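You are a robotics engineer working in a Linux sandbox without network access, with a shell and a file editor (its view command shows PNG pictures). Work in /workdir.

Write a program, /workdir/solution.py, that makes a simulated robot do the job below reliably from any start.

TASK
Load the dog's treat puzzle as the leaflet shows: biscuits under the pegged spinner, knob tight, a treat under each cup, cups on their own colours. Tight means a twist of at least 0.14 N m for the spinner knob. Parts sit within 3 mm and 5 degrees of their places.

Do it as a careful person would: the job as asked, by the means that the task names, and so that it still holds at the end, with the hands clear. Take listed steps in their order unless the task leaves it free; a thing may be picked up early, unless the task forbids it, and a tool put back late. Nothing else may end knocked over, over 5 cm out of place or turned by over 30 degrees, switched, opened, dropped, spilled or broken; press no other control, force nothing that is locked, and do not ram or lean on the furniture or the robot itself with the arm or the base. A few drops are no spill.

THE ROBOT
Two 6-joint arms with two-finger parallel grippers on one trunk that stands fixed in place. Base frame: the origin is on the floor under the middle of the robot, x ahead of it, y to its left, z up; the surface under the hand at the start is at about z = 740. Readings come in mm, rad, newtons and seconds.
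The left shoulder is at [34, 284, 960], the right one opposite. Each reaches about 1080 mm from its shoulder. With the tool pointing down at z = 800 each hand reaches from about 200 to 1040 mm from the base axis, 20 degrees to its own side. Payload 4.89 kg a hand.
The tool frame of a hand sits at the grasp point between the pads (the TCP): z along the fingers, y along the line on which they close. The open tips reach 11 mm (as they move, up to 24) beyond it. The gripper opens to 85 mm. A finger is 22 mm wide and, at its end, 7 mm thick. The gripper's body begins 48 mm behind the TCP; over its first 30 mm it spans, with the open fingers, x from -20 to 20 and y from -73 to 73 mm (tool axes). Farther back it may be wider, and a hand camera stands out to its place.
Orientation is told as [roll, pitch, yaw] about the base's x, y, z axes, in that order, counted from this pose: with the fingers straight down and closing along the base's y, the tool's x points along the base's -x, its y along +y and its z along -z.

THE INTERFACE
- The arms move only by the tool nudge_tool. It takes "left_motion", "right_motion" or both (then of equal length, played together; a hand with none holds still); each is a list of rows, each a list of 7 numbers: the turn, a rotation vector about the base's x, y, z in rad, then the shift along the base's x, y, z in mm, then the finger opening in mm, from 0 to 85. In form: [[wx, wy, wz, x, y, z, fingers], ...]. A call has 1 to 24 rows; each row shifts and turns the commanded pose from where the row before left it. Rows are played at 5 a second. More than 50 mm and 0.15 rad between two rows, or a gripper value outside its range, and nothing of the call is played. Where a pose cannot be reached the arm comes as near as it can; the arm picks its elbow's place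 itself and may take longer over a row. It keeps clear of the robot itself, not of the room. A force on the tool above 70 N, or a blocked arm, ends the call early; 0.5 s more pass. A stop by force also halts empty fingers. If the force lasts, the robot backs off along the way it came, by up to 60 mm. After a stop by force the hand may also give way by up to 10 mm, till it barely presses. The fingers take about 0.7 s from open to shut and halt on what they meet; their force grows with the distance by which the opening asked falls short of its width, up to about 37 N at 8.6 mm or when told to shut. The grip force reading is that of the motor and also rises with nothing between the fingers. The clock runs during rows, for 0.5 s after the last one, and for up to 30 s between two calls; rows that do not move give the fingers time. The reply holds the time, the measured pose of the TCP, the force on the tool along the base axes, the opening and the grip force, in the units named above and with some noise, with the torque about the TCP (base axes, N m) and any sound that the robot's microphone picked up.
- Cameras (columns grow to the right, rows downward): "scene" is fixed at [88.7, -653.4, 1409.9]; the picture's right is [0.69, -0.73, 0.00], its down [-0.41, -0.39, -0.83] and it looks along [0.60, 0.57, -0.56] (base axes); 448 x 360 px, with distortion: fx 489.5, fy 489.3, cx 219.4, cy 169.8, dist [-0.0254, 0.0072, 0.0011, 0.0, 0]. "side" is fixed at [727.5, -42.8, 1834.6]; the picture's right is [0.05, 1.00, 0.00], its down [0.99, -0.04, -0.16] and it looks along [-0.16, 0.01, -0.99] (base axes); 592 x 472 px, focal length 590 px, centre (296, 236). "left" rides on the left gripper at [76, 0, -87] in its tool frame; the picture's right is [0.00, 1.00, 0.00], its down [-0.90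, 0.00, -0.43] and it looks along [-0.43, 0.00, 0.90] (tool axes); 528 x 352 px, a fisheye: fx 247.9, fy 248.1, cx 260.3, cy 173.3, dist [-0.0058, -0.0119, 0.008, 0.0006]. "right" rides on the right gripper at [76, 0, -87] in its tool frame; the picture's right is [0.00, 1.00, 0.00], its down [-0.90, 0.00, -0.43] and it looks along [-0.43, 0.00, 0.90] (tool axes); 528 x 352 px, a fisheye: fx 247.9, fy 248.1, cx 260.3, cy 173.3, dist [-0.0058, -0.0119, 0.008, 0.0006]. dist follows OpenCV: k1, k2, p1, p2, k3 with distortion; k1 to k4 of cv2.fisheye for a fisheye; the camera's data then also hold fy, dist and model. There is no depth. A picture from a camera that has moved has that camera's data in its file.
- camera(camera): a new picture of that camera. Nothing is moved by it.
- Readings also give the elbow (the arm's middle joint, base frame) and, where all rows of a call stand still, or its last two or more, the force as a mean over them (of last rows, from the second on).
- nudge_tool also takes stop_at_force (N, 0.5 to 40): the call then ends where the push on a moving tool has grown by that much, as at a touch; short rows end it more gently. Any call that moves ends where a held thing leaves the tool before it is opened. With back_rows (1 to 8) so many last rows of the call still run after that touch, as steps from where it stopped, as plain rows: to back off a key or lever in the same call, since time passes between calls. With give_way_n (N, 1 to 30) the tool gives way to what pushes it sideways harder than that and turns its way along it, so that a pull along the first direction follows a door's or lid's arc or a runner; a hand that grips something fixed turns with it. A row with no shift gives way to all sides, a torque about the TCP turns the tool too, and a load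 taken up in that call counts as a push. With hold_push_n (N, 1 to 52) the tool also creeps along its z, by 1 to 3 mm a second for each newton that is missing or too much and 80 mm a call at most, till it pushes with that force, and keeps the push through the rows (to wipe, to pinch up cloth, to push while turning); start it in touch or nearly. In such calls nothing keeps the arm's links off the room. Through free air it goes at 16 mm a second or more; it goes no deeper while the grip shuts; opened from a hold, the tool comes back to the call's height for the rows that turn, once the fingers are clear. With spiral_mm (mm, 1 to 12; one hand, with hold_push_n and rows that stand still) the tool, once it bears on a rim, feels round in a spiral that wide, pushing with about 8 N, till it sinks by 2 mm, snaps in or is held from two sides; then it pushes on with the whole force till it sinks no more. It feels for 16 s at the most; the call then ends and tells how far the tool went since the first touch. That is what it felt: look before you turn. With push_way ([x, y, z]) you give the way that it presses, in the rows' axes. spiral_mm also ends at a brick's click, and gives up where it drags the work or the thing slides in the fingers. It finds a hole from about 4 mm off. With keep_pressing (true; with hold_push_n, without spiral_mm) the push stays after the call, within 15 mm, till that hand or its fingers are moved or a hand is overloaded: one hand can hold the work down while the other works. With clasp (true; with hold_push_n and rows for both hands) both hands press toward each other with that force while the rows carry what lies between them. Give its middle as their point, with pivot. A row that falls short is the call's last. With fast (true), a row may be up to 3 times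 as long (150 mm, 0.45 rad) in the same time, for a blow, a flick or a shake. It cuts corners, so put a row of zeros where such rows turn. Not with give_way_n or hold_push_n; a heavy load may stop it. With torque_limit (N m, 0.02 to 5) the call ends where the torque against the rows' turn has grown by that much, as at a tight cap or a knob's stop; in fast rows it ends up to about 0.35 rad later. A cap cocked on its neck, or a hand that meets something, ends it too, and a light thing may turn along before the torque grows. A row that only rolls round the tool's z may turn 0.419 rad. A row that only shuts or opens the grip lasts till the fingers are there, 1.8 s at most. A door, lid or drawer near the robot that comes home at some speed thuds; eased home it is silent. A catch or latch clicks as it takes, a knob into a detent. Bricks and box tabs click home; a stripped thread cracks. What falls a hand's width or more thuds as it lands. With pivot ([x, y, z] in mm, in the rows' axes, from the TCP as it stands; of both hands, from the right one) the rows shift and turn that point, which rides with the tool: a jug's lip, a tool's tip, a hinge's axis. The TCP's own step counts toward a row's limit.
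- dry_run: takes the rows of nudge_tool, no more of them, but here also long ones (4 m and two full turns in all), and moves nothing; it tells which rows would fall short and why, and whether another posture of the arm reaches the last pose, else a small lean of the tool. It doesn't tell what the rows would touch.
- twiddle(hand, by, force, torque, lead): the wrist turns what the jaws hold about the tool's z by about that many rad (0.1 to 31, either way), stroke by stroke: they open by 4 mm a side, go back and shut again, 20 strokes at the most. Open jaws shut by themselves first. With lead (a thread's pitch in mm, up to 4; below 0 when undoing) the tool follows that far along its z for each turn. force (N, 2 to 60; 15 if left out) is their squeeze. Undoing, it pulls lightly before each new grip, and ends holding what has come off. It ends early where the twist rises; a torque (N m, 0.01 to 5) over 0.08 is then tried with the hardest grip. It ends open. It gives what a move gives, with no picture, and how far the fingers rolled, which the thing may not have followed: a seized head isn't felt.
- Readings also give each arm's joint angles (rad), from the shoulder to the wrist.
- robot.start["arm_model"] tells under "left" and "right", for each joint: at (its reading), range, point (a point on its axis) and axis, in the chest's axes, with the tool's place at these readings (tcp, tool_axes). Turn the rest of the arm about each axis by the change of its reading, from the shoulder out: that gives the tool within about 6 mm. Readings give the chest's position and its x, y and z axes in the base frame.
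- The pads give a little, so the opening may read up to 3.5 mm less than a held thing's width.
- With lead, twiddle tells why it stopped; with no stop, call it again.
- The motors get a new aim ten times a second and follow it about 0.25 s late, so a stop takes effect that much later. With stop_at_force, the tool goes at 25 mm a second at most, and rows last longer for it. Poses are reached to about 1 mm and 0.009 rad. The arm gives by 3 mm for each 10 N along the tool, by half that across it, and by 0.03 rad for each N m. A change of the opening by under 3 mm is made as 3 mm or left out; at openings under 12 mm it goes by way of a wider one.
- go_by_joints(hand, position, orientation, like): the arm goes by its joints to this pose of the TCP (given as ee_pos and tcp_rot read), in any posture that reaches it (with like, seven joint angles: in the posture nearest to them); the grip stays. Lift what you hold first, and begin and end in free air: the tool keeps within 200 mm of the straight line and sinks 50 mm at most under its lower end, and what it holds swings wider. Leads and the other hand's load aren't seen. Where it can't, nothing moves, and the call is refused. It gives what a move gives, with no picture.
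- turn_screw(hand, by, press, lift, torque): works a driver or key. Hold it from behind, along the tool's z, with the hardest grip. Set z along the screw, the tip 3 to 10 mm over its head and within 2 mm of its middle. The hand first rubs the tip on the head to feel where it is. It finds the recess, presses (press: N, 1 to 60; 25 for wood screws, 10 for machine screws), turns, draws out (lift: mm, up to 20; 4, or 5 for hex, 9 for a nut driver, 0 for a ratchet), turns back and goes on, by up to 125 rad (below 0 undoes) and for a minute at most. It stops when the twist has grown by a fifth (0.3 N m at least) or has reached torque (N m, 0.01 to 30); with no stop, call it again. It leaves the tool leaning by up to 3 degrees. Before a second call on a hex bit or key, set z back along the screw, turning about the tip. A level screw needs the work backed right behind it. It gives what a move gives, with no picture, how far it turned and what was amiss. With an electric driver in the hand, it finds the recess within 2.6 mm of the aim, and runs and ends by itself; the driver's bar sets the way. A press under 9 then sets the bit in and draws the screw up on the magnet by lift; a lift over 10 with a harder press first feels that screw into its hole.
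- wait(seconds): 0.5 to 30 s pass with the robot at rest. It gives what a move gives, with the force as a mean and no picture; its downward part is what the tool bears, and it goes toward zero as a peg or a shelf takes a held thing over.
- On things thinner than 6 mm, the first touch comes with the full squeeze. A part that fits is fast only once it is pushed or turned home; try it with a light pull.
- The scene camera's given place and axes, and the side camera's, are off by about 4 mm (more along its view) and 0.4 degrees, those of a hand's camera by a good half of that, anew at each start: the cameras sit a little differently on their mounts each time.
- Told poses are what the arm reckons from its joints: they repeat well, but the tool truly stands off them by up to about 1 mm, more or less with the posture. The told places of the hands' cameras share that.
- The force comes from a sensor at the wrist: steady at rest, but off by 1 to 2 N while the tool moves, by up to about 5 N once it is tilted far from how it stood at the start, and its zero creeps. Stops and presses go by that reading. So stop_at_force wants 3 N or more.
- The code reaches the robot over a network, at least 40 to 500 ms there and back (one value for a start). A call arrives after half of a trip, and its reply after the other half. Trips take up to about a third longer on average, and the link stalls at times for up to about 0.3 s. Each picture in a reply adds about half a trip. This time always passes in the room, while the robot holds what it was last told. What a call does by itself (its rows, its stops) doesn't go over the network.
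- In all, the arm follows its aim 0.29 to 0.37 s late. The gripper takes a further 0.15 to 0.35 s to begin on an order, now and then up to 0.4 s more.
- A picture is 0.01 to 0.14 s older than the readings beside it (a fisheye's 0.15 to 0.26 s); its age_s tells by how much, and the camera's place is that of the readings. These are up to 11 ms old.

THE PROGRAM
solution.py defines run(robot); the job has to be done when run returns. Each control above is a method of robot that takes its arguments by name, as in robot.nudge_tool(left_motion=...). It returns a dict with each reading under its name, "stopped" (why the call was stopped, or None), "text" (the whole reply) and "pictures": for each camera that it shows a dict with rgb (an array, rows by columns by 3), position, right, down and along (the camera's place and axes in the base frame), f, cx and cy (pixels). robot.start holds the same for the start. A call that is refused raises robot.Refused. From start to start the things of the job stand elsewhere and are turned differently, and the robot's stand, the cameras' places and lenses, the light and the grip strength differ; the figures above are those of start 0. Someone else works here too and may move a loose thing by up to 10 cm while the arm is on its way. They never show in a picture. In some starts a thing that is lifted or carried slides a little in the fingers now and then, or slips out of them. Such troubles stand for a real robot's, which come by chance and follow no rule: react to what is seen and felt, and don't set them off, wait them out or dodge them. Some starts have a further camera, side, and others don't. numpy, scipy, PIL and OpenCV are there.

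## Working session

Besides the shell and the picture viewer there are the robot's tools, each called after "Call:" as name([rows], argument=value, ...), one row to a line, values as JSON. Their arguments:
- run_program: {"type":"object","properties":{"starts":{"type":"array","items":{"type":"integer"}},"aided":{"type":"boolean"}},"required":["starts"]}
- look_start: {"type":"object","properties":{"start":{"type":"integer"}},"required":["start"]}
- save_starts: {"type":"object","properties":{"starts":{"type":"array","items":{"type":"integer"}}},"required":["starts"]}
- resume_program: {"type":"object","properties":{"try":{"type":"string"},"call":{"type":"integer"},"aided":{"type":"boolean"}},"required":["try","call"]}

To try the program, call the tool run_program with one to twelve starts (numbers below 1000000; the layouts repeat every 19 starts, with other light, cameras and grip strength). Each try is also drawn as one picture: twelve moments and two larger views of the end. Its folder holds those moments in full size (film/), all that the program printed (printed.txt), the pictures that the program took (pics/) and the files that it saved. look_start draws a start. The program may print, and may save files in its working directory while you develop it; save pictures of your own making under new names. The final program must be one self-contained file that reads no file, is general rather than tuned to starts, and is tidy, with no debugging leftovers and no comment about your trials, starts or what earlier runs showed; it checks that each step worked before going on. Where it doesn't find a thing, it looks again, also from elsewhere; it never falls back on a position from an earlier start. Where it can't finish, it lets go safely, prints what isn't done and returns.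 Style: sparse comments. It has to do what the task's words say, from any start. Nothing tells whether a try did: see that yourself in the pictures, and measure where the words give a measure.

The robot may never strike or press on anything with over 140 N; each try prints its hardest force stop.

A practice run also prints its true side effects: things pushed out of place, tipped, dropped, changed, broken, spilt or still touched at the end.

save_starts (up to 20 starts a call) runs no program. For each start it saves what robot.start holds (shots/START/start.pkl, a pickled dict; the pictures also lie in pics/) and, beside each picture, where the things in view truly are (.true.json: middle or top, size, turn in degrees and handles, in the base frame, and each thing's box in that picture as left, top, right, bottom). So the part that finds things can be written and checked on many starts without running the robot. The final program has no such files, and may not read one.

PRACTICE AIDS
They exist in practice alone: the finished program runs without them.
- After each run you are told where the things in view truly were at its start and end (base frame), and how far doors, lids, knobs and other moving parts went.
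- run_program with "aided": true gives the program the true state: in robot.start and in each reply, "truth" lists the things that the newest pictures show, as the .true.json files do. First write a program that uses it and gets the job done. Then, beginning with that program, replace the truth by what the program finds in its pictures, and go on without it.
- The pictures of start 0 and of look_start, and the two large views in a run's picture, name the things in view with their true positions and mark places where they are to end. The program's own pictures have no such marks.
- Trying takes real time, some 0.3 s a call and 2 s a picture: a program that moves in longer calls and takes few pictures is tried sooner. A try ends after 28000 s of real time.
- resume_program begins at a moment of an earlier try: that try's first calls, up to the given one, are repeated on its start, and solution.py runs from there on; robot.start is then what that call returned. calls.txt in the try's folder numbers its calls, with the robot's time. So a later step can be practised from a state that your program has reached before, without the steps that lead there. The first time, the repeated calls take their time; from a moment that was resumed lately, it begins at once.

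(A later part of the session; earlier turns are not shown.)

```bash
cd /workdir && cat dev/parts/e_world.py dev/parts/f_plan.py
```

```text
# ---------------------------------------------------------------- the scene

class Thing:
    def __init__(self, kind, T, score=1.0):
        self.kind, self.shape, self.T, self.score = kind, SHAPES[kind], T, score
        self.level = False

    @property
    def at(self):
        return self.T[:3, 3]

    def solids(self):
        return [apply(self.T, solid) for solid in self.shape.solids]


class Slot:
    """A part's place on the base, and the thing that has been put there."""

    def __init__(self, kind, local):
        self.kind, self.local, self.thing = kind, local, None


class Ground:
    """Height map of everything on the table, with three widths of safety margin."""

    CELL, ORIGIN, SIZE = 1.5, np.float32([200, -800]), (800, 1070)

    def __init__(self, table, solids):
        plan = np.full(self.SIZE, table, np.float32)
        for solid in sorted(solids, key=lambda s: s[:, 2].max()):
            corners = np.round((solid[:, 1::-1] - self.ORIGIN[::-1]) / self.CELL).astype(np.int32)
            cv2.fillConvexPoly(plan, cv2.convexHull(corners), float(solid[:, 2].max()))
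        self.maps = [plan] + [cv2.dilate(plan, cv2.getStructuringElement(cv2.MORPH_ELLIPSE, (n, n))) for n in (3, 7, 15)]

    def index(self, points):
        cell = np.clip(((points[..., :2] - self.ORIGIN) / self.CELL + 0.5).astype(np.int32), 0, np.array(self.SIZE) - 1)
        return cell[..., 0] * self.SIZE[1] + cell[..., 1]

    def depth(self, points, margins=(1,)):
        """How far each set of points must rise to be above everything, for each margin."""
        index = self.index(points)
        return [(self.maps[m].ravel()[index] - points[..., 2]).max(-1) for m in margins]


class Scene:
    """Where the mat, the base and the parts were last seen."""

    def __init__(self):
        self.base = self.mat = self.holder = None
        self.base_shape = base_shape(CUPS)
        self.table = TABLE_HEIGHT
        self.things, self.slots = [], []

    def find_base(self, views):
        top = self.table + MAT_THICKNESS + BASE_HEIGHT
        base, score = best_rectangle(views, (140, 88), top, lambda c: likeness(c, "base"), np.arange(0, PI, 0.05))
        if score < 0.3:
            raise Trouble("the puzzle base is not in view")
        fits = [fit(self.base_shape, base @ spin(a), views, UPRIGHT, COARSE) for a in (0, PI)]
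        return max(fits, key=lambda pair: pair[1])[0]

    def find_fixtures(self, views):
        """Finds the base and the mat, and balances the cameras' colours on the mat."""
        rim = np.vstack([walk(oblong(140 + d, 88 + d, -BASE_HEIGHT), 8)[0] for d in (20, 35)])
        around = apply(self.find_base(views), rim)
        for camera in {view.camera for view in views}:
            rgb = np.vstack([v.sample(v.project(around)[None])[0][v.shows(v.project(around))] for v in views if v.camera is camera])
            rgb = rgb[(norm(chroma(rgb)) < 0.08) & (rgb.min(1) > 30) & (rgb.max(1) < 245)]
            if len(rgb) > 30:
                camera.gain /= np.median(rgb / rgb.mean(1, keepdims=True), 0)
        self.base = self.find_base(views)
        self.mat, _ = best_rectangle(views, MAT_HALF, self.base[2, 3] - BASE_HEIGHT, lambda c: 1 - likeness(c, "wood"), np.arange(-PI, 0, 0.02))

    def refine_fixtures(self, views, top):
        self.table = top - BASE_HEIGHT - MAT_THICKNESS
        self.mat = fit(SHAPES["mat"], raised(self.mat, top - BASE_HEIGHT), views, FLAT, COARSE)[0]
        guesses = [self.mat @ spin(a) @ shift(*HOLDER) for a in (0, PI)]
        self.holder = Thing("holder", *max((fit(SHAPES["holder"], T, views, (3, 3) + FLAT[2:]) for T in guesses), key=lambda p: p[1]))

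    def lay_out_slots(self, views):
        """The leaflet's steps in order; each cup's place is the collar of its colour."""
        collars = []
        for at in COLLARS:
            ring = apply(self.base, circle(14.5, 9, *at))
            collars.append(max(CUPS, key=lambda c: sum((likeness(v.sample(v.project(ring)[None]), c) * v.shows(v.project(ring))).sum() for v in views)))
        if len(set(collars)) < len(CUPS):
            raise Trouble("the collars' colours are unclear")
        self.base_shape = base_shape(collars)
        self.slots = ([Slot("biscuit", shift(x, 0, -10) @ spin(PI / 2)) for x in WELLS]
                      + [Slot("spinner", shift(POST, 0, 7)), Slot("knob", shift(POST, 0, 26)), Slot("peg", shift(PEG_HOLE, 0, 11.3))]
                      + [Slot("treat", shift(*at, 8.5)) for at in COLLARS]
                      + [Slot(colour, shift(*at, 18)) for colour, at in zip(collars, COLLARS)])

    def seat(self, slot):
        return self.base @ slot.local

    def slot_of(self, kind):
        return next(slot for slot in self.slots if slot.kind == kind)

    def lying_in(self, slot):
        """Parts of the slot's kind that have come to lie about where it is, but are not yet checked."""
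        return [t for t in self.things if t.kind == slot.kind and norm(t.at - self.seat(slot)[:3, 3]) < 10]

    def placed(self):
        return [slot.thing for slot in self.slots if slot.thing]

    def move_base(self, T):
        for thing in self.placed():
            thing.T = T @ inv(self.base) @ thing.T
        self.base = T

    def refit_base(self, views, covers=()):
        """Corrects the base's pose from nearby views; false if it is not where it was."""
        covers = [*covers, *(solid for thing in self.placed() for solid in thing.solids())]
        T, score = fit(self.base_shape, self.base, views, (30, 30, 0.5) + FLAT[3:], (8, 4, 2, 1.5), covers=covers)
        note("base", score, (inv(self.base) @ T)[:3, 3], np.degrees(heading(inv(self.base) @ T)))
        if score > 0.55:
            self.move_base(T)
        return score > 0.55

    def floor(self, points):
        """Height of the table, mat or base under points."""
        on_mat = (abs(apply(inv(self.mat), points)[..., :2]) < MAT_HALF).all(-1)
        on_base = (abs(apply(inv(self.base), points)[..., :2]) < (140, 88)).all(-1)
        return np.where(on_base, self.table + MAT_THICKNESS + BASE_HEIGHT, self.table + MAT_THICKNESS * on_mat)

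    def ground(self, without=None):
        solids = [apply(self.mat, SHAPES["mat"].points)] + [apply(raised(self.base, self.table + MAT_THICKNESS + BASE_HEIGHT), s) for s in self.base_shape.solids]
        for thing in self.things + self.placed() + [self.holder]:
            if thing and thing is not without:
                solids += thing.solids()
        for back in range(0, 140, 3):
            solids.append(apply(self.mat, lattice([-290, 290], [LEAFLET_FOOT + back, LEAFLET_FOOT + 210], [2 * back - 5])))
        return Ground(self.table, solids)

    def sightings(self, kind, view):
        """Rays of the patches in a view that could be a loose part of this kind, with their places."""
        least, most = SILHOUETTES[kind]
        found = []
        for ray, solid_angle, cut in view.blobs(kind, 3 if view.eye[2] - self.table > 300 else 5):
            if ray[2] > -0.45:
                continue
            at = view.eye + ray * (self.table + 20 - view.eye[2]) / ray[2]
            x, y, _ = apply(inv(self.mat), [at])[0]
            area = solid_angle * norm(at - view.eye) ** 2
            in_leaflet = abs(x) < 290 and y > LEAFLET_FOOT + 12
            if in_leaflet or abs(x) > MAT_HALF[0] + 250 or not -MAT_HALF[1] - 80 < y < MAT_HALF[1] + 250:
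                continue
            if least * (0.3 if cut else 0.5) < area < 1.6 * most:
                taken = [thing.at for thing in self.placed() if thing.kind == kind] + [self.holder.at]
                if kind == "knob":
                    taken.append(apply(self.base, [(POST, 0, 14)])[0])
                if kind == "biscuit" or kind in CUPS and area < 1.3 * least:
                    taken += list(apply(self.base, [(*collar, 5) for collar in COLLARS]))
                if all(norm(np.cross(point - view.eye, ray)) > 9 for point in taken):
                    found.append((view, ray, at, cut))
        return found

    def candidates(self, kind, views, known):
        """Known parts seen again, and points where another seems to be with the views that show it best."""
        left = sorted((s for view in views for s in self.sightings(kind, view)), key=lambda s: (s[3], norm(s[2] - s[0].eye)))
        reach = 40 if kind == "spinner" else 14
        again, new = [], []
        for thing in known:
            middle = thing.at + 8 * (kind == "peg") * thing.T[:3, 2]
            others = [s for s in left if norm(np.cross(middle - s[0].eye, s[1])) > (1.5 * reach if s[3] else 0.6 * reach)]
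            again += [thing] * (len(others) < len(left))
            left = others
        while left:
            group, (view, ray, at, cut) = [left[0]], left[0]
            line = view.eye + np.outer((self.table + np.arange(5, 70, 3) - view.eye[2]) / ray[2], ray)
            for other in views:
                gaps = [(norm(np.cross(line - other.eye, s[1])).min(), i) for i, s in enumerate(left) if s[0] is other]
                if other is not view and gaps and min(gaps)[0] < reach:
                    group.append(left[min(gaps)[1]])
            left = [s for s in left if not any(s is member for member in group)]
            across = [(np.eye(3) - np.outer(s[1], s[1])) * (0.1 if s[3] else 1) for s in group]
            at = np.linalg.solve(sum(across) + 0.005 * np.eye(3), sum(A @ s[0].eye for A, s in zip(across, group)) + 0.005 * at)
            showing = sorted((v for v in views if v.shows(v.project(at + circle(6, 0, n=6))).all()), key=lambda v: norm(v.eye - at))
            if len(showing) > cut:
                new.append((at, showing[:3]))
        return again, new

    def identify(self, kind, at, views):
        T, score = recognise(kind, at, views, self.floor)
        # Where both faces look alike, the top is the upper one, or on a toppled part the outer one.
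        x, y, _ = apply(inv(self.mat), [T[:3, 3]])[0] / (*MAT_HALF, 1)
        outward = self.mat[:3, 0] * x if abs(x) > abs(y) else self.mat[:3, 1] * y
        if kind in REVERSIBLE and T[:3, 2] @ (UP + 0.3 * unit(outward)) < 0:
            T = T @ pose(turn=(PI, 0, 0))
        note("  seen", kind, T[:3, 3], T[2, 2], score)
        return Thing(kind, T, score)

    def update(self, views, wanted=None):
        """Brings the list of loose parts up to date with what the views show."""
        seen = []
        for kind in {slot.kind: None for slot in self.slots if not slot.thing}:
            again, new = self.candidates(kind, views, [t for t in self.things if t.kind == kind and t is not wanted])
            seen += again + [self.identify(kind, *candidate) for candidate in new]
        seen = sorted((thing for thing in seen if thing.score > 0.42 and -5 < thing.at[2] - self.table < 90), key=lambda thing: -thing.score)
        for thing in self.things:
            ring = thing.at + circle(25, 0, n=8)
            plain = sum(v.shows(v.project(ring)).all() and unit(v.eye - thing.at)[2] > 0.75 for v in views)
            if thing is not wanted and plain < 2:
                seen.append(thing)
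        self.things = []
        for thing in seen:
            others = self.things + self.placed() + [self.holder]
            apart = all(norm(thing.at - t.at) > 0.85 * (thing.shape.core + t.shape.core) for t in others)
            if apart and sum(t.kind == thing.kind for t in others) <= COUNTS[thing.kind]:
                self.things.append(thing)

    def settle(self, thing):
        """Sets a part that stands flat on the mat or the table to that surface's known height."""
        floors = self.floor(apply(thing.T, thing.shape.points))
        z = floors.max() - thing.shape.points[:, 2].min()
        if thing.T[2, 2] > np.cos(0.17 if np.ptp(floors) == 0 else 0.06) and abs(thing.at[2] - z) < 3.5:
            thing.T, thing.level = pose((*thing.at[:2], z), (0, 0, heading(thing.T))), True
# ---------------------------------------------------------------- planning

# Where the pads can bear: heading of the grip, width, places along the part, lowest and highest point.
FLANKS = {"biscuit": [(PI / 2, 45.7, (-4, 4), -8, 8), (0, 20.3, (16.7,), -8, 8), (0, 20.3, (-16.7,), -8, 8)],
          "spinner": [(0, 36, (-8, -4, 0, 4, 8), -7, 7)], "knob": [(0, 29.8, (0,), -4.5, 9.5)],
          "peg": [(0, 16, (0,), 2.7, 22.5)], "treat": [(0, 20, (0,), -6.6, 6.6)],
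          **{colour: [(0, 41.4, (0,), -10, 15)] for colour in CUPS}}
LEANS = [0.0, PI] + [s * a for a in (0.15, 0.3, 0.45, 0.6, 0.8, 1.0, 1.3, 1.57, 2.0, 2.4) for s in (-1, 1)]
TURNS = np.array([spin(k * PI / 12) for k in range(24)])
APPROACH_PLAY, RELEASE_PLAY = 13.0, 8.0
# How far a part may fall when it is let go over its place.
DROPS = {"biscuit": 9.5, "treat": 4.5, **{colour: 1.0 for colour in CUPS}}


class Grips:
    """Tool poses in a part's frame: each row is one grip, repeated around the part's axis."""

    def __init__(self, kind, turn, width, places, low, high):
        flank = lattice(places, [0], np.linspace(low, high, 40))
        turns = TURNS[::12] if kind in BONES else TURNS
        rows = []
        for lean, across, depth in product(LEANS, (0, -4, 4, -7.5, 7.5), (-4.5, -3, -1.5, 0, 1.5, 3, 5, 7.5)):
            tip = tool_pose(flank.mean(0), 0, lean) @ shift(across, 0, depth)
            x, _, z = apply(inv(tip), flank).T
            held = (abs(x) < 9.5) & (z < 0)
            bite = min(np.ptp(flank[held, 2]), 1.4 * -z[held].min()) if held.any() else 0
            if bite > 4.2 and (kind != "spinner" or abs(lean) < 0.7):
                cost = 20 / bite + (x[held].mean() / 5) ** 2 + 0.02 * abs(across) + abs(np.mean(places)) / 6
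                rows.append((turns @ spin(turn) @ tip @ shift(z=-tip_reach(width)), cost, lean == across == 0))
        self.width = width
        self.poses, self.cost, self.axial = map(np.array, zip(*rows))


@lru_cache(None)
def grips_of(kind):
    return [Grips(kind, *flank) for flank in FLANKS[kind]]


class Move:
    """An arm, its grip on a part, and where the part goes: into a slot or down on the mat."""

    def __init__(self, cost=np.inf, arm=None, width=0.0, grip=None, goal=None, slot=None):
        self.cost, self.arm, self.width, self.grip, self.goal, self.slot = cost, arm, width, grip, goal, slot


class Planner:
    """Chooses views and grips for one part among everything else on the table."""

    def __init__(self, arms, scene, thing=None, attempt=0):
        self.arms, self.scene, self.thing, self.attempt = arms, scene, thing, attempt
        self.ground = scene.ground(without=thing)
        self.dice = np.random.default_rng(attempt)

    def variety(self, *shape):
        """Random extra costs, so that a repeated attempt goes another way."""
        return min(self.attempt / 2, 2) * self.dice.random(shape)

    def rise(self, poses, points):
        """How far the hand must rise to be clear, by a tight, a fair and a wide margin."""
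        parts = np.array_split(poses.astype(np.float32), len(poses) // 500 + 1)
        return np.hstack([self.ground.depth(apply(part, points), (1, 2, 3)) for part in parts])

    def rate(self, poses, width, play, slack):
        """Each arm's cost for tool poses, where the hand may have to stay up to slack mm higher."""
        flat = poses.reshape(-1, 4, 4)
        cost = np.array([arm.strain(flat) for arm in self.arms]) + 4 * flat[:, 2, 1] ** 2
        able = np.flatnonzero(np.isfinite(cost).any(0))
        if len(able):
            tight, fair, wide = self.rise(flat[able], hand_points(width, width + play))
            rise = np.maximum(tight, min(slack, 0))
            crowding = 1.2 * (fair > rise + 0.5) + 0.3 * (wide > rise + 0.5) + 0.4 * np.maximum(tight, 0)
            cost[:, able] += np.where(tight > slack, np.inf, crowding)
        return cost.reshape(-1, *poses.shape[:-2])

    def best_move(self, take, grips, ends, width, slack, keyed=False):
        """Cheapest pair of a grip (with costs take) and a tool pose in ends that holds it the same way."""
        put = self.rate(ends, width, RELEASE_PLAY, slack)
        total = take + (put if keyed else put.min(2, keepdims=True))
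        a, row, k = np.unravel_index(total.argmin(), total.shape)
        end = ends[row, k if keyed else put[a, row].argmin()]
        return Move(total[a, row, k], self.arms[a], width, grips[row, k], end @ inv(grips[row, k]))

    def free_spots(self, arms):
        """Open places on the mat that the arms reach with the fingers down, best first."""
        mat, radius = self.scene.mat, norm(self.thing.shape.points).max()
        room = cv2.distanceTransform(np.uint8(self.ground.maps[0] < mat[2, 3] + 3), cv2.DIST_L2, 5) * Ground.CELL
        spots = apply(mat, lattice(*(np.linspace(radius + 12 - h, h - radius - 12, int(h / 12)) for h in MAT_HALF), [0]))
        room = room.ravel()[self.ground.index(spots)] - radius
        poses = np.array([tool_pose(spot + 30 * UP, 0) for spot in spots])
        cost = sum(np.minimum(arm.strain(poses), 6) for arm in arms) + norm(spots - self.thing.at) / 250 - np.minimum(room, 65) / 12
        chosen = []
        for k in np.argsort(cost):
            if room[k] > 8 and len(chosen) < 4 and all(norm(spots[k] - other) > 50 for other in chosen):
                chosen.append(spots[k])
        return chosen

    def relay(self, take, grips, width, arms):
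        """Best move that sets the part down in the open: upright, or else on its side."""
        spots = self.free_spots(arms)
        axis = np.eye(3)[0 if self.thing.kind in BONES else 1]
        for rest in (pose(turn=angle * axis) for angle in (0, PI / 2, -PI / 2)):
            rest = shift(z=-apply(rest, self.thing.shape.points)[:, 2].min()) @ rest
            moves = [self.best_move(take, grips, shift(*spot) @ TURNS @ rest @ grips[:, :1], width, 2.0) for spot in spots]
            move = min(moves + [Move()], key=lambda m: m.cost)
            if np.isfinite(move.cost) or self.thing.T[2, 2] > 0.85:
                break
        return move

    def as_it_hangs(self, arm):
        """Where to let go of a part that cannot be turned to lie flat: low over an open place."""
        T = self.thing.T
        for spot in self.free_spots([arm])[:1]:
            T = shift(*(spot - T[:3, 3])) @ T
        return shift(z=self.ground.depth(apply(T @ inv(arm.hold), arm.bulk()))[0] + 1) @ T

    def plan(self, slot):
        """The best way to bring the part to its slot, or else to a place where it is easier to take."""
        kind, seat = slot.kind, self.scene.seat(slot)
        nearest = max(self.arms, key=lambda arm: arm.posture(tool_pose(seat[:3, 3], 0))[0])
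        direct, options = [Move()], []
        for grips in grips_of(kind):
            take = self.rate(self.thing.T @ grips.poses, grips.width, APPROACH_PLAY, -1.2) + grips.cost[:, None]
            take += self.variety(len(take), 1, take.shape[2]) + self.variety(take.shape[1], 1) / 2
            able = np.isfinite(take).any((0, 2))
            if able.any():
                options.append((take[:, able], grips.poses[able], grips.width))
            able &= grips.axial | (kind != "knob")
            if able.any():
                poses = grips.poses[able]
                direct.append(self.best_move(take[:, able], poses, seat @ poses, grips.width, DROPS.get(kind, -0.5), kind in CUPS))
        best = min(direct, key=lambda m: m.cost)
        best.slot = slot
        detour = {"peg": 15.0, "biscuit": 7.0}.get(kind, 5.0)
        for take, poses, width in options:
            if take.min() + detour < best.cost:
                move = self.relay(take, poses, width, [self.arms[take.min((1, 2)).argmin()], nearest])
                move.cost += detour
                best = min(best, move, key=lambda m: m.cost)
        return best if np.isfinite(best.cost) else None

    def way_out(self):
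        """A short shift that brings the part into more open ground."""
        ways = circle(30, 0, n=16)
        points = apply(self.thing.T, self.thing.shape.skin)
        height = [self.ground.depth(points + share * ways[:, None], (3,))[0] for share in (0.5, 1, 1.5)]
        cost = np.mean(height, 0) + norm(self.thing.at + ways - self.scene.mat[:3, 3]) / 20 + 5 * self.variety(16)
        return shift(*ways[cost.argmin()])

    def viewpoints(self, point, arms):
        """An arm and two tool poses from which it sees the point well."""
        options = []
        for arm, yaw in product(arms, (0, -0.7, 0.7, -1.4, 1.4, -2.1, 2.1)):
            extra = self.variety() + 0.5 * arm.parked
            for lean, ahead in product((0, 0.15, 0.3, 0.45, 0.6), (0, 0.25)):
                pair = np.array([arm.view_pose(point, yaw, lean, 195 + 40 * lean, ahead, side) for side in (-0.42, 0.42)])
                lift = np.maximum(self.headroom(pair, hand_points(OPEN, OPEN)), 0)
                pair[:, 2, 3] += lift
                rays = unit(apply(pair, [LENS]) - point)
                hidden = self.ground.depth(point + rays * np.arange(10, 120, 4)[:, None], (1,))[0] > 0
                cost = arm.strain(pair).mean() + 3 * hidden.sum() + 6 * (1 - rays[..., 2]).mean() + lift.mean() / 25
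                options.append((cost + extra, arm, pair))
        cost, arm, pair = min(options, key=lambda option: option[0])
        if not np.isfinite(cost):
            raise Trouble("that place is out of reach")
        return arm, pair

    def sighting_poses(self, arm, above):
        """A pose to either side of a hovering one, from which the camera sees past the held part."""
        across = unit(above[:3, 1] * [1, 1, 0])
        back = np.cross(across, UP)
        options = []
        for side in (-1, 1):
            poses = np.array([shift(*(x * back + side * y * across)) @ above for x, y in ((45, 60), (20, 65), (0, 70), (-25, 70))])
            poses[:, 2, 3] += np.maximum(self.headroom(poses, arm.bulk()), 0)
            cost = arm.strain(poses) + 0.3 * np.arange(4) + norm(apply(poses, [LENS])[:, 0, :2] - self.scene.base[:2, 3]) / 120
            options.append((cost.min(), poses[cost.argmin()]))
        return [T for cost, T in sorted(options, key=lambda option: option[0]) if np.isfinite(cost)] or [above]

    def headroom(self, poses, points):
        """How far poses must rise for the points to pass over everything, even a part not yet seen."""
        points = apply(poses, points)
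        return np.maximum(self.ground.depth(points, (3,))[0] + 10, self.scene.table + 66 - points[..., 2].min(-1))
```

```bash
cd /workdir && cat dev/parts/g_job.py; cat dev/debug.py
```

```text
# ---------------------------------------------------------------- the job

THREAD_PITCH, THREAD_LENGTH, TIGHTENING = 1.25, 7.5, 0.25
# Height over its place from which a part is let down.
ENTRY = {"biscuit": 22, "spinner": 31, "knob": 17, "peg": 32, "treat": 15, **{colour: 23 for colour in CUPS}}
ATTEMPTS = 9


class Job:
    def __init__(self, robot):
        self.robot, self.reading = robot, robot.start
        self.arms = [Arm(self, name) for name in HANDS]
        self.scene = Scene()
        self.attempt = 0
        self.knob_tight = False

    def call(self, name, **arguments):
        try:
            self.reading = getattr(self.robot, name)(**arguments)
        except self.robot.Refused as refusal:
            raise Trouble(f"refused: {refusal}")
        note("   call", name, self.reading["stopped"]) if self.reading["stopped"] and "as much as" not in self.reading["stopped"] else 0
        return self.reading["stopped"]

    def planner(self, thing=None):
        return Planner(self.arms, self.scene, thing, self.attempt)

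    # -------- getting about

    def travel(self, arm, *targets):
        """Goes to the first target over the top of everything, then straight through the others."""
        for other in self.arms:
            if other is not arm and not other.parked:
                self.park(other)
        self.fly(arm, *targets)

    def fly(self, arm, target, *more):
        arm.parked = False
        z = 1000.0
        if self.scene.holder:
            path = np.array([arm.T] + arm.between(arm.T, target, 12))
            z = (path[:, 2, 3] + self.planner().headroom(path, arm.bulk())).max()
        ends = [arm.within_reach(raised(T, z)) for T in (arm.T, target)]
        arm.go(*[end for end, T in zip(ends, (arm.T, target)) if z > T[2, 3] + 1], target, *more)

    def park(self, arm):
        self.fly(arm, tool_pose((480, arm.side * 500, 1000), 0))
        arm.parked = True

    # -------- looking

    def survey(self, sweep=0):
        """Pictures of the whole table; each sweep takes them from other places."""
        views = []
        for arm in self.arms:
            for x, y in ([(620, 230), (740, 230), (850, 230)], [(560, 420), (820, 420), (800, 60), (560, 60)])[sweep % 2]:
                self.travel(arm, arm.within_reach(tool_pose((x, arm.side * y, 1040), -0.5 * arm.side * (sweep // 2))))
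                views.append(arm.look())
        return views

    def close_up(self, point, thing=None):
        arm, pair = self.planner(thing).viewpoints(point, [arm for arm in self.arms if not arm.held])
        arm.opening = OPEN
        views = []
        for T in sorted(pair, key=lambda T: norm(T[:3, 3] - arm.T[:3, 3])):
            self.travel(arm, T)
            views.append(arm.look())
        return views

    def calibrate(self, arm):
        """Feels the height of the base, then corrects the camera's mount on views of it."""
        scene = self.scene
        spots = [tool_pose(at + tip_reach(0) * UP, 0) for at in apply(scene.base, lattice([-120, -40, 50], [-60, 60], [0]))]
        crowding = self.planner().rise(np.array(spots), hand_points(0, 0))[2]
        spot = spots[np.argmin(arm.strain(np.array(spots)) + crowding)]
        arm.opening = 0.0
        self.travel(arm, shift(z=14) @ spot)
        if arm.feel(shift(z=-12) @ spot, step=2) < 1:
            raise Trouble("the base is not where it was seen")
        top = arm.T[2, 3] - tip_reach(0) + 0.2
        arm.go(shift(z=40) @ spot)
        arm.opening = OPEN
        views = []
        for yaw, lean, distance, ahead in ((0, 0.45, 230, 0.2), (1.3, 0.3, 200, 0.2), (0, -0.15, 215, 0.45), (-1.3, 0.3, 200, 0.2)):
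            T = arm.within_reach(arm.view_pose(scene.base[:3, 3], yaw, lean, distance, ahead))
            self.travel(arm, shift(z=max(self.planner().headroom(T[None], hand_points(OPEN, OPEN))[0], 0)) @ T)
            views.append(arm.look())
        base, score = fit(scene.base_shape, raised(scene.base, top), views, FLAT, (10, 6, 3, 2, 1.5, 1.5), calibrate=True)
        note("calibrated", arm.name, top, score, base[:3, 3], arm.camera.mount[:3], 1000 * arm.camera.mount[3:])
        if score < 0.5:
            raise Trouble("the base does not look as expected")
        scene.base = base
        return views

    def prepare(self):
        scene = self.scene
        for sweep in range(3):
            try:
                views = self.survey(sweep)
                scene.find_fixtures(views)
                scene.refine_fixtures(views, scene.base[2, 3])
                near = [view for arm in reversed(self.arms) for view in self.calibrate(arm)]
                scene.refine_fixtures(views + near, scene.base[2, 3])
                scene.lay_out_slots(near)
                return scene.update(views)
            except Trouble as trouble:
                print("Looking again:", trouble)
                scene.holder = None
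        raise Hopeless("the puzzle base was not found")

    def relocate_base(self):
        scene = self.scene
        scene.move_base(raised(scene.find_base(self.survey(self.attempt % 4)), scene.base[2, 3]))
        raise Trouble("the base was not where it had been")

    def locate(self, slot, skip):
        """Finds a loose part for the slot and takes a close look at it."""
        scene, seat, sweep = self.scene, self.scene.seat(slot)[:3, 3], 0
        for _ in range(10):
            spoken_for = [thing for other in scene.slots if other is not slot for thing in scene.lying_in(other)]
            known = [thing for thing in scene.things if thing.kind == slot.kind and thing not in spoken_for]
            known.sort(key=lambda thing: (thing.score < 0.55, norm(thing.at - seat)))
            if not known:
                if sweep == 4:
                    raise Hopeless(f"no {slot.kind} was found")
                scene.update(self.survey(sweep))
                sweep += 1
                continue
            wanted = known[0 if norm(known[0].at - seat) < 40 else skip % len(known)]
            scene.update(self.close_up(wanted.at, wanted), wanted)
            for thing in scene.things:
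                if thing.kind == slot.kind and thing not in known and norm(thing.at - wanted.at) < 30 and thing.score > 0.5:
                    scene.settle(thing)
                    return thing
        raise Trouble(f"no clear view of the {slot.kind}")

    # -------- handling

    def pick(self, thing, move):
        arm, scene = move.arm, self.scene
        back = retreat(thing.T @ move.grip)
        arm.opening = move.width + APPROACH_PLAY
        self.travel(arm, shift(*50 * back) @ thing.T @ move.grip)
        T, score = fit(thing.shape, thing.T, [arm.look()], (5, 5, 0.02, 2e-4, 2e-4, 0.1), (8, 5, 3, 2, 1.5))
        note("pregrasp", thing.kind, score, T[:3, 3] - thing.at, np.degrees(rotvec(T @ inv(thing.T))[2]))
        if score < 0.4 or norm(T[:3, 3] - thing.at) > 6:
            raise Trouble(f"the {thing.kind} has moved")
        if thing.kind not in BONES and thing.T[2, 2] > 0.99:
            T = shift(*T[:3, 3] - thing.at) @ thing.T
        thing.T = T
        target = T @ move.grip
        arm.go(shift(*25 * back) @ target)
        if arm.feel(target, 4, 2) > 2:
            raise Trouble(f"the fingers met something beside the {thing.kind}")
        arm.trim(target)
        there = arm.grip(thing.kind, move.width)
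        note("grip", thing.kind, arm.read("grip_width"), (inv(target) @ arm.T)[:3, 3], arm.read("grasp_force"))
        if not there:
            raise Trouble(f"the {thing.kind} is not between the fingers")
        scene.things.remove(thing)
        # Closing the fingers centres the part between them.
        arm.held, arm.hold = thing, inv(arm.T) @ thing.T
        arm.hold[1, 3] = inv(move.grip)[1, 3]
        self.lift(arm)

    def lift(self, arm):
        kind = arm.held.kind
        if arm.feel(shift(*15 * retreat(arm.T)) @ arm.T, 10) > 5:
            if norm(arm.read("contact_force")) > 6:
                self.release(arm)
            raise Trouble(f"the {kind} did not come up")

    def holds(self, arm, view):
        """Corrects where the part sits between the fingers; a part that is gone is taken to lie below."""
        thing, tool = arm.held, arm.T
        start = tool @ arm.hold
        slack = (2, 0.5, 0.3, 0.005, 0.005, 0.005) if thing.level else (2, 0.5, 0.6, 0.01, 0.04, 0.01)
        T, score = fit(thing.shape, start, [view], slack, (6, 4, 2, 1.5), tool[:3, :3])
        note("hold", thing.kind, score, (inv(tool) @ T)[:3, 3] - arm.hold[:3, 3], np.degrees(rotvec(inv(tool) @ T @ inv(arm.hold))), arm.read("grasp_force"))
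        starts = [shift(*dz * tool[:3, 2]) @ start for dz in (0, 6)]
        slid, better = max((fit(thing.shape, S, [view], (3, 0.5, 6, 0.01, 0.2, 0.03), COARSE, tool[:3, :3]) for S in starts), key=lambda pair: pair[1])
        note("wide", thing.kind, better, (inv(tool) @ slid)[:3, 3] - arm.hold[:3, 3], np.degrees(rotvec(inv(tool) @ slid @ inv(arm.hold))))
        if arm.read("grasp_force") < 6 and (thing.kind not in SOFT or max(score, better) < 0.45):
            thing.T = shift(z=self.scene.ground().depth(apply(start, thing.shape.skin))[0]) @ start
            self.scene.things.append(thing)
            arm.held = None
            return False
        if better > score + 0.15:
            T, thing.level = slid, False
        if thing.kind in CUPS:
            turned, paw = read_paw(T, [view])
            note("paw", paw, np.degrees(heading(inv(T) @ turned)))
            T = turned if paw > 0.75 else T
        arm.hold = inv(tool) @ T
        view.blind |= view.stencil([apply(T, solid) for solid in thing.shape.solids], 3)
        return True

    def release(self, arm):
        """Opens the fingers a little and draws them up clear of the part."""
        thing, arm.held = arm.held, None
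        if thing:
            thing.T = arm.T @ arm.hold
            self.scene.things.append(thing)
        arm.fingers(arm.read("grip_width") + RELEASE_PLAY)
        arm.go(arm.within_reach(shift(*35 * retreat(arm.T)) @ arm.T), step=12)

    def set_down(self, arm, goal):
        kind = arm.held.kind
        self.travel(arm, shift(z=25) @ goal @ inv(arm.hold))
        if not self.holds(arm, arm.look()):
            raise Trouble(f"the {kind} slipped out")
        arm.go(shift(z=12) @ goal @ inv(arm.hold))
        arm.feel(shift(z=0.3 if kind in SOFT else -8) @ goal @ inv(arm.hold), 3.5, 1.5)
        self.release(arm)

    def way_in(self, slot, local):
        """The part's poses on its way into the slot: above it first, seated last."""
        scene = self.scene
        seat = scene.base @ local
        if slot.kind != "peg":
            return [shift(z=ENTRY[slot.kind]) @ seat, seat]
        # The peg enters the spinner's hole wherever that is, and swings it over the hole in the base.
        post = scene.base @ shift(POST)
        turn = wrap(heading(inv(post) @ scene.slot_of("spinner").thing.T), PI)
        swing = [post @ spin(a) @ inv(post) @ seat for a in np.linspace(turn, 0, int(abs(turn) / 0.15) + 2)]
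        return [shift(z=ENTRY["peg"]) @ swing[0]] + [shift(z=17) @ T for T in swing] + [seat]

    def take_aim(self, arm, slot, local):
        """Looks at the held part and at its place; where that has shifted, from the other side too."""
        scene, hold, views = self.scene, arm.hold, []
        expected = scene.seat(slot)[:3, 3]
        for T in self.planner().sighting_poses(arm, self.way_in(slot, local)[0] @ inv(hold)):
            self.travel(arm, T)
            views.append(arm.look())
            if not self.holds(arm, views[-1]):
                raise Trouble(f"the {slot.kind} slipped out")
            found = scene.refit_base(views)
            if found and norm((scene.seat(slot)[:3, 3] - expected)[:2]) < 1.2:
                break
        if not found:
            self.relocate_base()
        slide = inv(hold) @ arm.hold
        if self.attempt < 4 and (norm(slide[:3, 3]) > 4 or slide[2, 2] < np.cos(0.1)):
            raise Trouble(f"the {slot.kind} has slid in the fingers")
        if slot.kind == "peg":
            self.follow_spinner(views)

    def insert(self, arm, move):
        slot, kind = move.slot, move.slot.kind
        local = inv(self.scene.base) @ move.goal
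        for attempt in range(3):
            self.take_aim(arm, slot, local)
            above, *way, seat = [T @ inv(arm.hold) for T in self.way_in(slot, local)]
            rise = max(self.planner().rise(seat[None], hand_points(move.width, move.width + RELEASE_PLAY))[0, 0], 0)
            if rise > DROPS.get(kind, 0) + 2:
                raise Trouble(f"the {kind} sits too high in the fingers")
            self.travel(arm, above)
            arm.trim(above)
            if all(self.ease_in(arm, T, kind, attempt > 0) for T in way):
                short = THREAD_LENGTH if kind == "knob" else rise + 0.5 * (kind in SOFT)
                if self.ease_in(arm, shift(z=short) @ seat, kind, attempt > 0, 0 if kind in SOFT or rise > 0 else 2.5):
                    return self.tighten(arm) if kind == "knob" else self.release(arm)
            arm.go(raised(arm.T, above[2, 3]), step=8)
        raise Trouble(f"the {kind} does not go into its place")

    def ease_in(self, arm, target, kind, search, beyond=0.0):
        """Lowers the held part to a pose by feel; with search, it feels around for a hole that it missed."""
        snug = kind in ("spinner", "knob", "peg")
        arm.feel(shift(z=-beyond) @ target, 7 if snug else 4, 2)
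        if arm.T[2, 3] > target[2, 3] + 2 and snug and search:
            arm.play(arm.pause(3), hold_push_n=10, spiral_mm=4, push_way=[0, 0, -1])
            arm.feel(shift(z=-beyond) @ raised(arm.T, target[2, 3]), 7, 2)
        note("ease", kind, arm.T[:3, 3] - target[:3, 3], arm.read("contact_force"), arm.read("grasp_force"))
        if kind not in SOFT and arm.read("grasp_force") < 6:
            raise Trouble(f"the {kind} slipped out")
        return arm.T[2, 3] < target[2, 3] + 2

    def tighten(self, arm):
        """Screws the knob down; one that binds early or never takes is taken off again."""
        rolled, tight, grip = 0.0, False, arm.opening
        knob, arm.held = arm.held, None
        for _ in range(5):
            stopped = self.call("twiddle", hand=arm.name, by=20, force=15, torque=TIGHTENING, lead=THREAD_PITCH)
            note("twiddle", arm.T[:3, 3], self.reading["fingers rolled"], self.reading["strokes"], arm.read("grip_width"))
            rolled += abs(self.reading["fingers rolled"])
            tight = "torque asked for" in (stopped or "")
            if tight or rolled > 55:
                break
        self.knob_tight = tight and rolled * THREAD_PITCH / (2 * PI) > THREAD_LENGTH - 2.5
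        if self.knob_tight:
            arm.opening = float(arm.read("grip_width"))
            return arm.go(shift(z=45) @ arm.T)
        for _ in range(5):
            if self.call("twiddle", hand=arm.name, by=-20, force=15, torque=2 * TIGHTENING, lead=-THREAD_PITCH):
                break
        arm.fingers(grip)
        arm.held = knob
        self.lift(arm)
        raise Trouble("the knob did not run down its thread")

    def drag(self, thing, motion, turns):
        """Slides a part along under the shut fingertips."""
        top = apply(thing.T, thing.shape.points)[:, 2].max()
        poses = np.array([tool_pose((*thing.at[:2], top + tip_reach(0)), heading(thing.T) + turn) for turn in turns])
        cost = self.planner(thing).rate(np.array([poses, motion @ poses]), 0, 0, 4).sum(1)
        a, k = np.unravel_index((cost + [[arm.parked] for arm in self.arms]).argmin(), cost.shape)
        if not np.isfinite(cost.min()):
            raise Trouble(f"no way to get at the {thing.kind}")
        arm = self.arms[a]
        arm.opening = 0.0
        self.travel(arm, shift(z=12) @ poses[k])
        arm.feel(shift(z=2.5) @ poses[k], 4, 2)
        arm.feel(shift(z=-3) @ poses[k], 3, 0.4)
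        note("drag touch", arm.T[2, 3] - poses[k][2, 3], arm.read("contact_force"))
        end = raised(motion @ arm.T, arm.T[2, 3])
        arm.play(arm.pause(3) + arm.rows([end], max(norm(end[:3, 3] - arm.T[:3, 3]) / 16, 0.6)) + arm.pause(2), hold_push_n=3)
        arm.go(shift(z=15) @ arm.T, step=4)

    # -------- checking

    def seated(self, slot, views):
        """The part's pose if the views show it in its slot, else None."""
        seat, shape = self.scene.seat(slot), SHAPES[slot.kind]
        ground = self.scene.ground(without=slot.thing)
        turns = np.arange(-5, 5) * PI / 10 if slot.kind == "spinner" else [0.0]
        slack = (3, 3, 3, 0.03, 0.03, 0.3)
        T, score = max((fit(shape, seat @ spin(a), views, slack, (8, 5, 3, 2, 1.5), ground=ground) for a in turns), key=lambda pair: pair[1])
        off = inv(seat) @ T
        note("seated", slot.kind, score, off[:3, 3], np.degrees(rotvec(off)))
        if score < 0.45 or abs(off[2, 3]) > 2.8 or off[2, 2] < np.cos(0.1) or norm(off[:2, 3]) > 5:
            return None
        return fit(shape, seat @ pose((*off[:2, 3], 0), (0, 0, heading(off))), views, FLAT, (2, 1.5), ground=ground)[0]

    def follow_spinner(self, views):
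        slot = self.scene.slot_of("spinner")
        T = self.seated(slot, views)
        if T is not None:
            slot.thing.T = T

    def inspect(self, slot):
        """Looks whether the slot holds its part, and centres a biscuit that lies off."""
        scene, kind = self.scene, slot.kind
        for nudges in range(5):
            scene.things = [thing for thing in scene.things if thing not in scene.lying_in(slot)]
            views = self.close_up(scene.seat(slot)[:3, 3] + 12 * UP)
            if not scene.refit_base(views, Thing(kind, scene.seat(slot)).solids()):
                self.relocate_base()
            T = self.seated(slot, views)
            if T is None or kind == "knob" and not self.knob_tight:
                break
            T, paw = read_paw(T, views) if kind in CUPS else (T, 0.0)
            off = inv(scene.seat(slot)) @ T
            aside, turned = norm(off[:2, 3]), abs(np.degrees(heading(off)))
            note("off", kind, off[:2, 3], np.degrees(heading(off)), paw)
            if kind == "biscuit" and (aside > 1.8 or turned > 3):
                self.drag(Thing(kind, T), scene.seat(slot) @ inv(T), (0, PI))
                continue
            if self.attempt > 3 or aside < 2.5 and (paw < 0.75 or turned < 4):
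                slot.thing = Thing(kind, T)
            break
        if kind in ("knob", "peg"):
            self.follow_spinner(views)
        scene.update(views)
        return slot.thing is not None

    # -------- the steps

    def recover(self):
        """Puts down what is held, if anything, and draws the hands clear."""
        for arm in self.arms:
            if arm.held and self.holds(arm, arm.look()):
                thing = arm.held
                thing.T = arm.T @ arm.hold
                take = np.where([other is arm for other in self.arms], 0, np.inf)[:, None, None]
                move = self.planner(thing).relay(take, inv(arm.hold)[None, None], float(arm.read("grip_width")), [arm])
                self.set_down(arm, move.goal if move.arm and np.isfinite(move.cost) else self.planner(thing).as_it_hangs(arm))
            elif arm.T[2, 3] < self.scene.table + 100:
                self.release(arm)

    def bring(self, slot):
        skip = self.attempt // 3
        for _ in range(5):
            thing = self.locate(slot, skip)
            move, skip = self.planner(thing).plan(slot), 0
            if move is None:
                if apply(thing.T, thing.shape.points)[:, 2].max() < self.scene.floor(thing.at[None])[0] + 1:
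                    raise Trouble(f"no way to grip the {thing.kind}")
                self.drag(thing, self.planner(thing).way_out(), np.arange(8) * PI / 4)
                continue
            note("move", thing.kind, move.arm.name, move.cost, "direct" if move.slot else "relay", move.width, thing.level, move.grip[:3, 3], move.grip[:3, 2])
            self.pick(thing, move)
            if move.slot:
                return self.insert(move.arm, move)
            self.set_down(move.arm, move.goal)

    def fill(self, slot, first=0):
        for self.attempt in range(first, ATTEMPTS):
            try:
                if self.attempt or self.scene.lying_in(slot):
                    self.recover()
                    if self.inspect(slot):
                        return
                self.bring(slot)
                if self.inspect(slot):
                    return
            except Trouble as trouble:
                print("Trying again:", trouble)
        raise Hopeless(f"the {slot.kind} could not be put in its place")

    def review(self):
        """A last look at the parts that still show; returns the slots that seem amiss."""
        scene, amiss = self.scene, []
        self.attempt = 0
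        for kinds, at in ((CUPS, (*COLLARS[1], 20)), (("knob", "peg"), (PEG_HOLE, 0, 20))):
            views = self.close_up(apply(scene.base, [at])[0])
            scene.refit_base(views)
            amiss += [slot for slot in scene.slots if slot.kind in kinds and self.seated(slot, views) is None]
        return amiss

    def work(self):
        self.prepare()
        for slot in self.scene.slots:
            self.fill(slot)
        for slot in self.review():
            slot.thing = None
            self.fill(slot, 1)

    def withdraw(self):
        for self.attempt in range(3):
            try:
                self.recover()
                for arm in self.arms:
                    if not arm.parked:
                        self.park(arm)
                return
            except Trouble as trouble:
                print("Could not withdraw:", trouble)


def run(robot):
    job = Job(robot)
    try:
        job.work()
        print("The puzzle is loaded.")
    except (Hopeless, Trouble) as trouble:
        missing = [slot.kind for slot in job.scene.slots if not slot.thing] if job.scene.slots else ["everything"]
        print(f"Stopped: {trouble}. Not done: {', '.join(missing) or 'the last check'}.")
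    finally:
        job.withdraw()


# ================= development overlay (not part of the final program)
import time as _time, pickle as _pickle, traceback as _traceback
np.set_printoptions(suppress=True, precision=2, linewidth=200)
_run = run
_out = open('notes.txt', 'w')
_print = print
def print(*a, **k):
    if a and isinstance(a[0], str) and a[0].split(' ')[0] in ('Stopped:', 'The', 'Could'): _print(*a)
    _print(*a, file=_out, flush=True)
class _Spy:
    def __init__(s, robot):
        s.r, s.start, s.Refused, s.log, s.last, s.npic = robot, robot.start, robot.Refused, [], {}, 0
    def __getattr__(s, name):
        def f(**kw):
            t0 = _time.time(); o = getattr(s.r, name)(**kw)
            rec = {k: v for k, v in o.items() if k not in ('pictures',)}
            rec['pictures'] = {c: dict(p, rgb=cv2.imencode('.png', p['rgb'])[1]) for c, p in o.get('pictures', {}).items()}
            rec['real'] = (t0, _time.time(), _time.process_time())
            s.log.append((name, kw, rec))
            if name == 'camera':
                s.npic += 1
                ch = []
                for t in o.get('truth', []):
                    if 'centre' not in t or 'leaflet' in t['name']: continue
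                    key = (t['name'], tuple(t['centre']), t['yaw'], t['tilt'])
                    if key not in s.last:
                        s.last[key] = 1; ch.append(f"{t['name'].split()[0] if 'cup' in t['name'] else t['name'].split()[-1]} {[int(c) for c in t['centre']]} y{t['yaw']:.0f} t{t['tilt']}")
                print(f'  [pic {s.npic} call {len(s.log)} {kw["camera"]}]', '; '.join(ch))
            return o
        return f
def run(robot):
    spy = _Spy(robot)
    try: _run(spy)
    except Exception: print('Stopped: CRASH', _traceback.format_exc())
    st = {k: v for k, v in robot.start.items() if k != 'pictures'}
    _pickle.dump((st, spy.log), open('log.pkl', 'wb'))
    _print('calls', len(spy.log), 'pics', spy.npic)
```

```bash
cd /workdir && ls runs | tail -30; cat dev/exp3.py | tail -70; cat dev/ed.py dev/p.sh
```

```text
012_start22
012_start24
012_start25
012_start27
012_start28
012_start29
012_start34
012_start35
012_start37
013_start19
013_start20
013_start25
013_start27
017_start24
018_start19
018_start20
018_start21
018_start22
018_start24
018_start25
018_start27
018_start28
018_start29
018_start34
018_start35
018_start37
019_start21
019_start25
019_start28
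019_start37

def run(robot):
    job = Job(robot)
    truth = robot.start['truth']
    others = [np.array(t['centre']) for t in truth if 'centre' in t and 'mat' not in t['name']]
    for kind, W in (('biscuit', 45.7), ('treat', 20.0)):
      for t in [t for t in truth if t['name'].split()[-1] == kind and t['tilt'] == 0 and t['centre'][0] < 900 and t['centre'][2] > 755]:
        at = np.array(t['centre'], float)
        if sorted(norm(at - o) for o in others)[1] < 62: continue
        arm = job.arms[0 if at[1] > 0 else 1]
        yaw = wrap(np.radians(t['yaw']) + PI / 2, PI) if kind == 'biscuit' else 0
        G = tool_pose(at + UP * ((1.5 if kind == 'biscuit' else 0.5) + tip_reach(W)), yaw)
        arm.opening = W + 13
        arm.go(raised(arm.T, 1000), raised(G, 1000), shift(z=30) @ G)
        if arm.feel(G, 4) < 2:
            arm.trim(G); bad = False
            print(kind, at, arm.name)
            arm.fingers(W + 2.6)
            for over, under in ((2.6, 0.5), (2.6, 0.9), (8, 0.9), (2.6, 1.15), (8, 1.15), (8, 1.4), (2.6, 1.4)):
                o = []
                for k in range(9):
                    w0 = arm.fingers(W + over); t0 = job.reading['clock']
                    w = arm.fingers(W - under); s = job.reading['stopped']
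                    o.append(f"{w - W:.1f}/{arm.read('grasp_force')}")
                    if s or w > W + 1.2:
                        o.append(f"!! from {w0} dt {job.reading['clock'] - t0:.1f} {bool(s)}")
                        for _ in range(3):
                            arm.play(arm.pause(1)); o.append(f"({arm.read('grip_width') - W:.1f}/{arm.read('grasp_force')})")
                        bad = True; break
                print(' ', over, under, ' '.join(o))
                if bad: break
            arm.fingers(W + 8)
        arm.go(shift(z=60) @ G, raised(G, 1000))
        job.fly(arm, tool_pose((480, arm.side * 500, 1000), 0))
def sub(f,a,b,n=1):
    f='/workdir/dev/parts/'+f
    s=open(f).read(); assert a in s,(f,a); assert n==0 or s.count(a)==1,(f,a,s.count(a)); open(f,'w').write(s.replace(a,b))
def between(f,a,b,new):
    f='/workdir/dev/parts/'+f
    s=open(f).read(); i=s.index(a); j=s.index(b,i) if b else len(s); open(f,'w').write(s[:i]+new+s[j:])
#!/bin/bash
# p.sh run [from] [n]: notes without empty picture lines
f=/workdir/runs/$1/notes.txt; [ -f $f ] || f=/workdir/runs/$1/printed.txt
grep -v '^$' $f | grep -v "^  \[pic [0-9]* call [0-9]* [a-z]*\] $" | grep -v "seen .* \(-0\.[0-9]*\|0\.[0-3][0-9]*\)$" | tail -n +${2:-1} | head -n ${3:-60} | cut -c1-${4:-170}
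```

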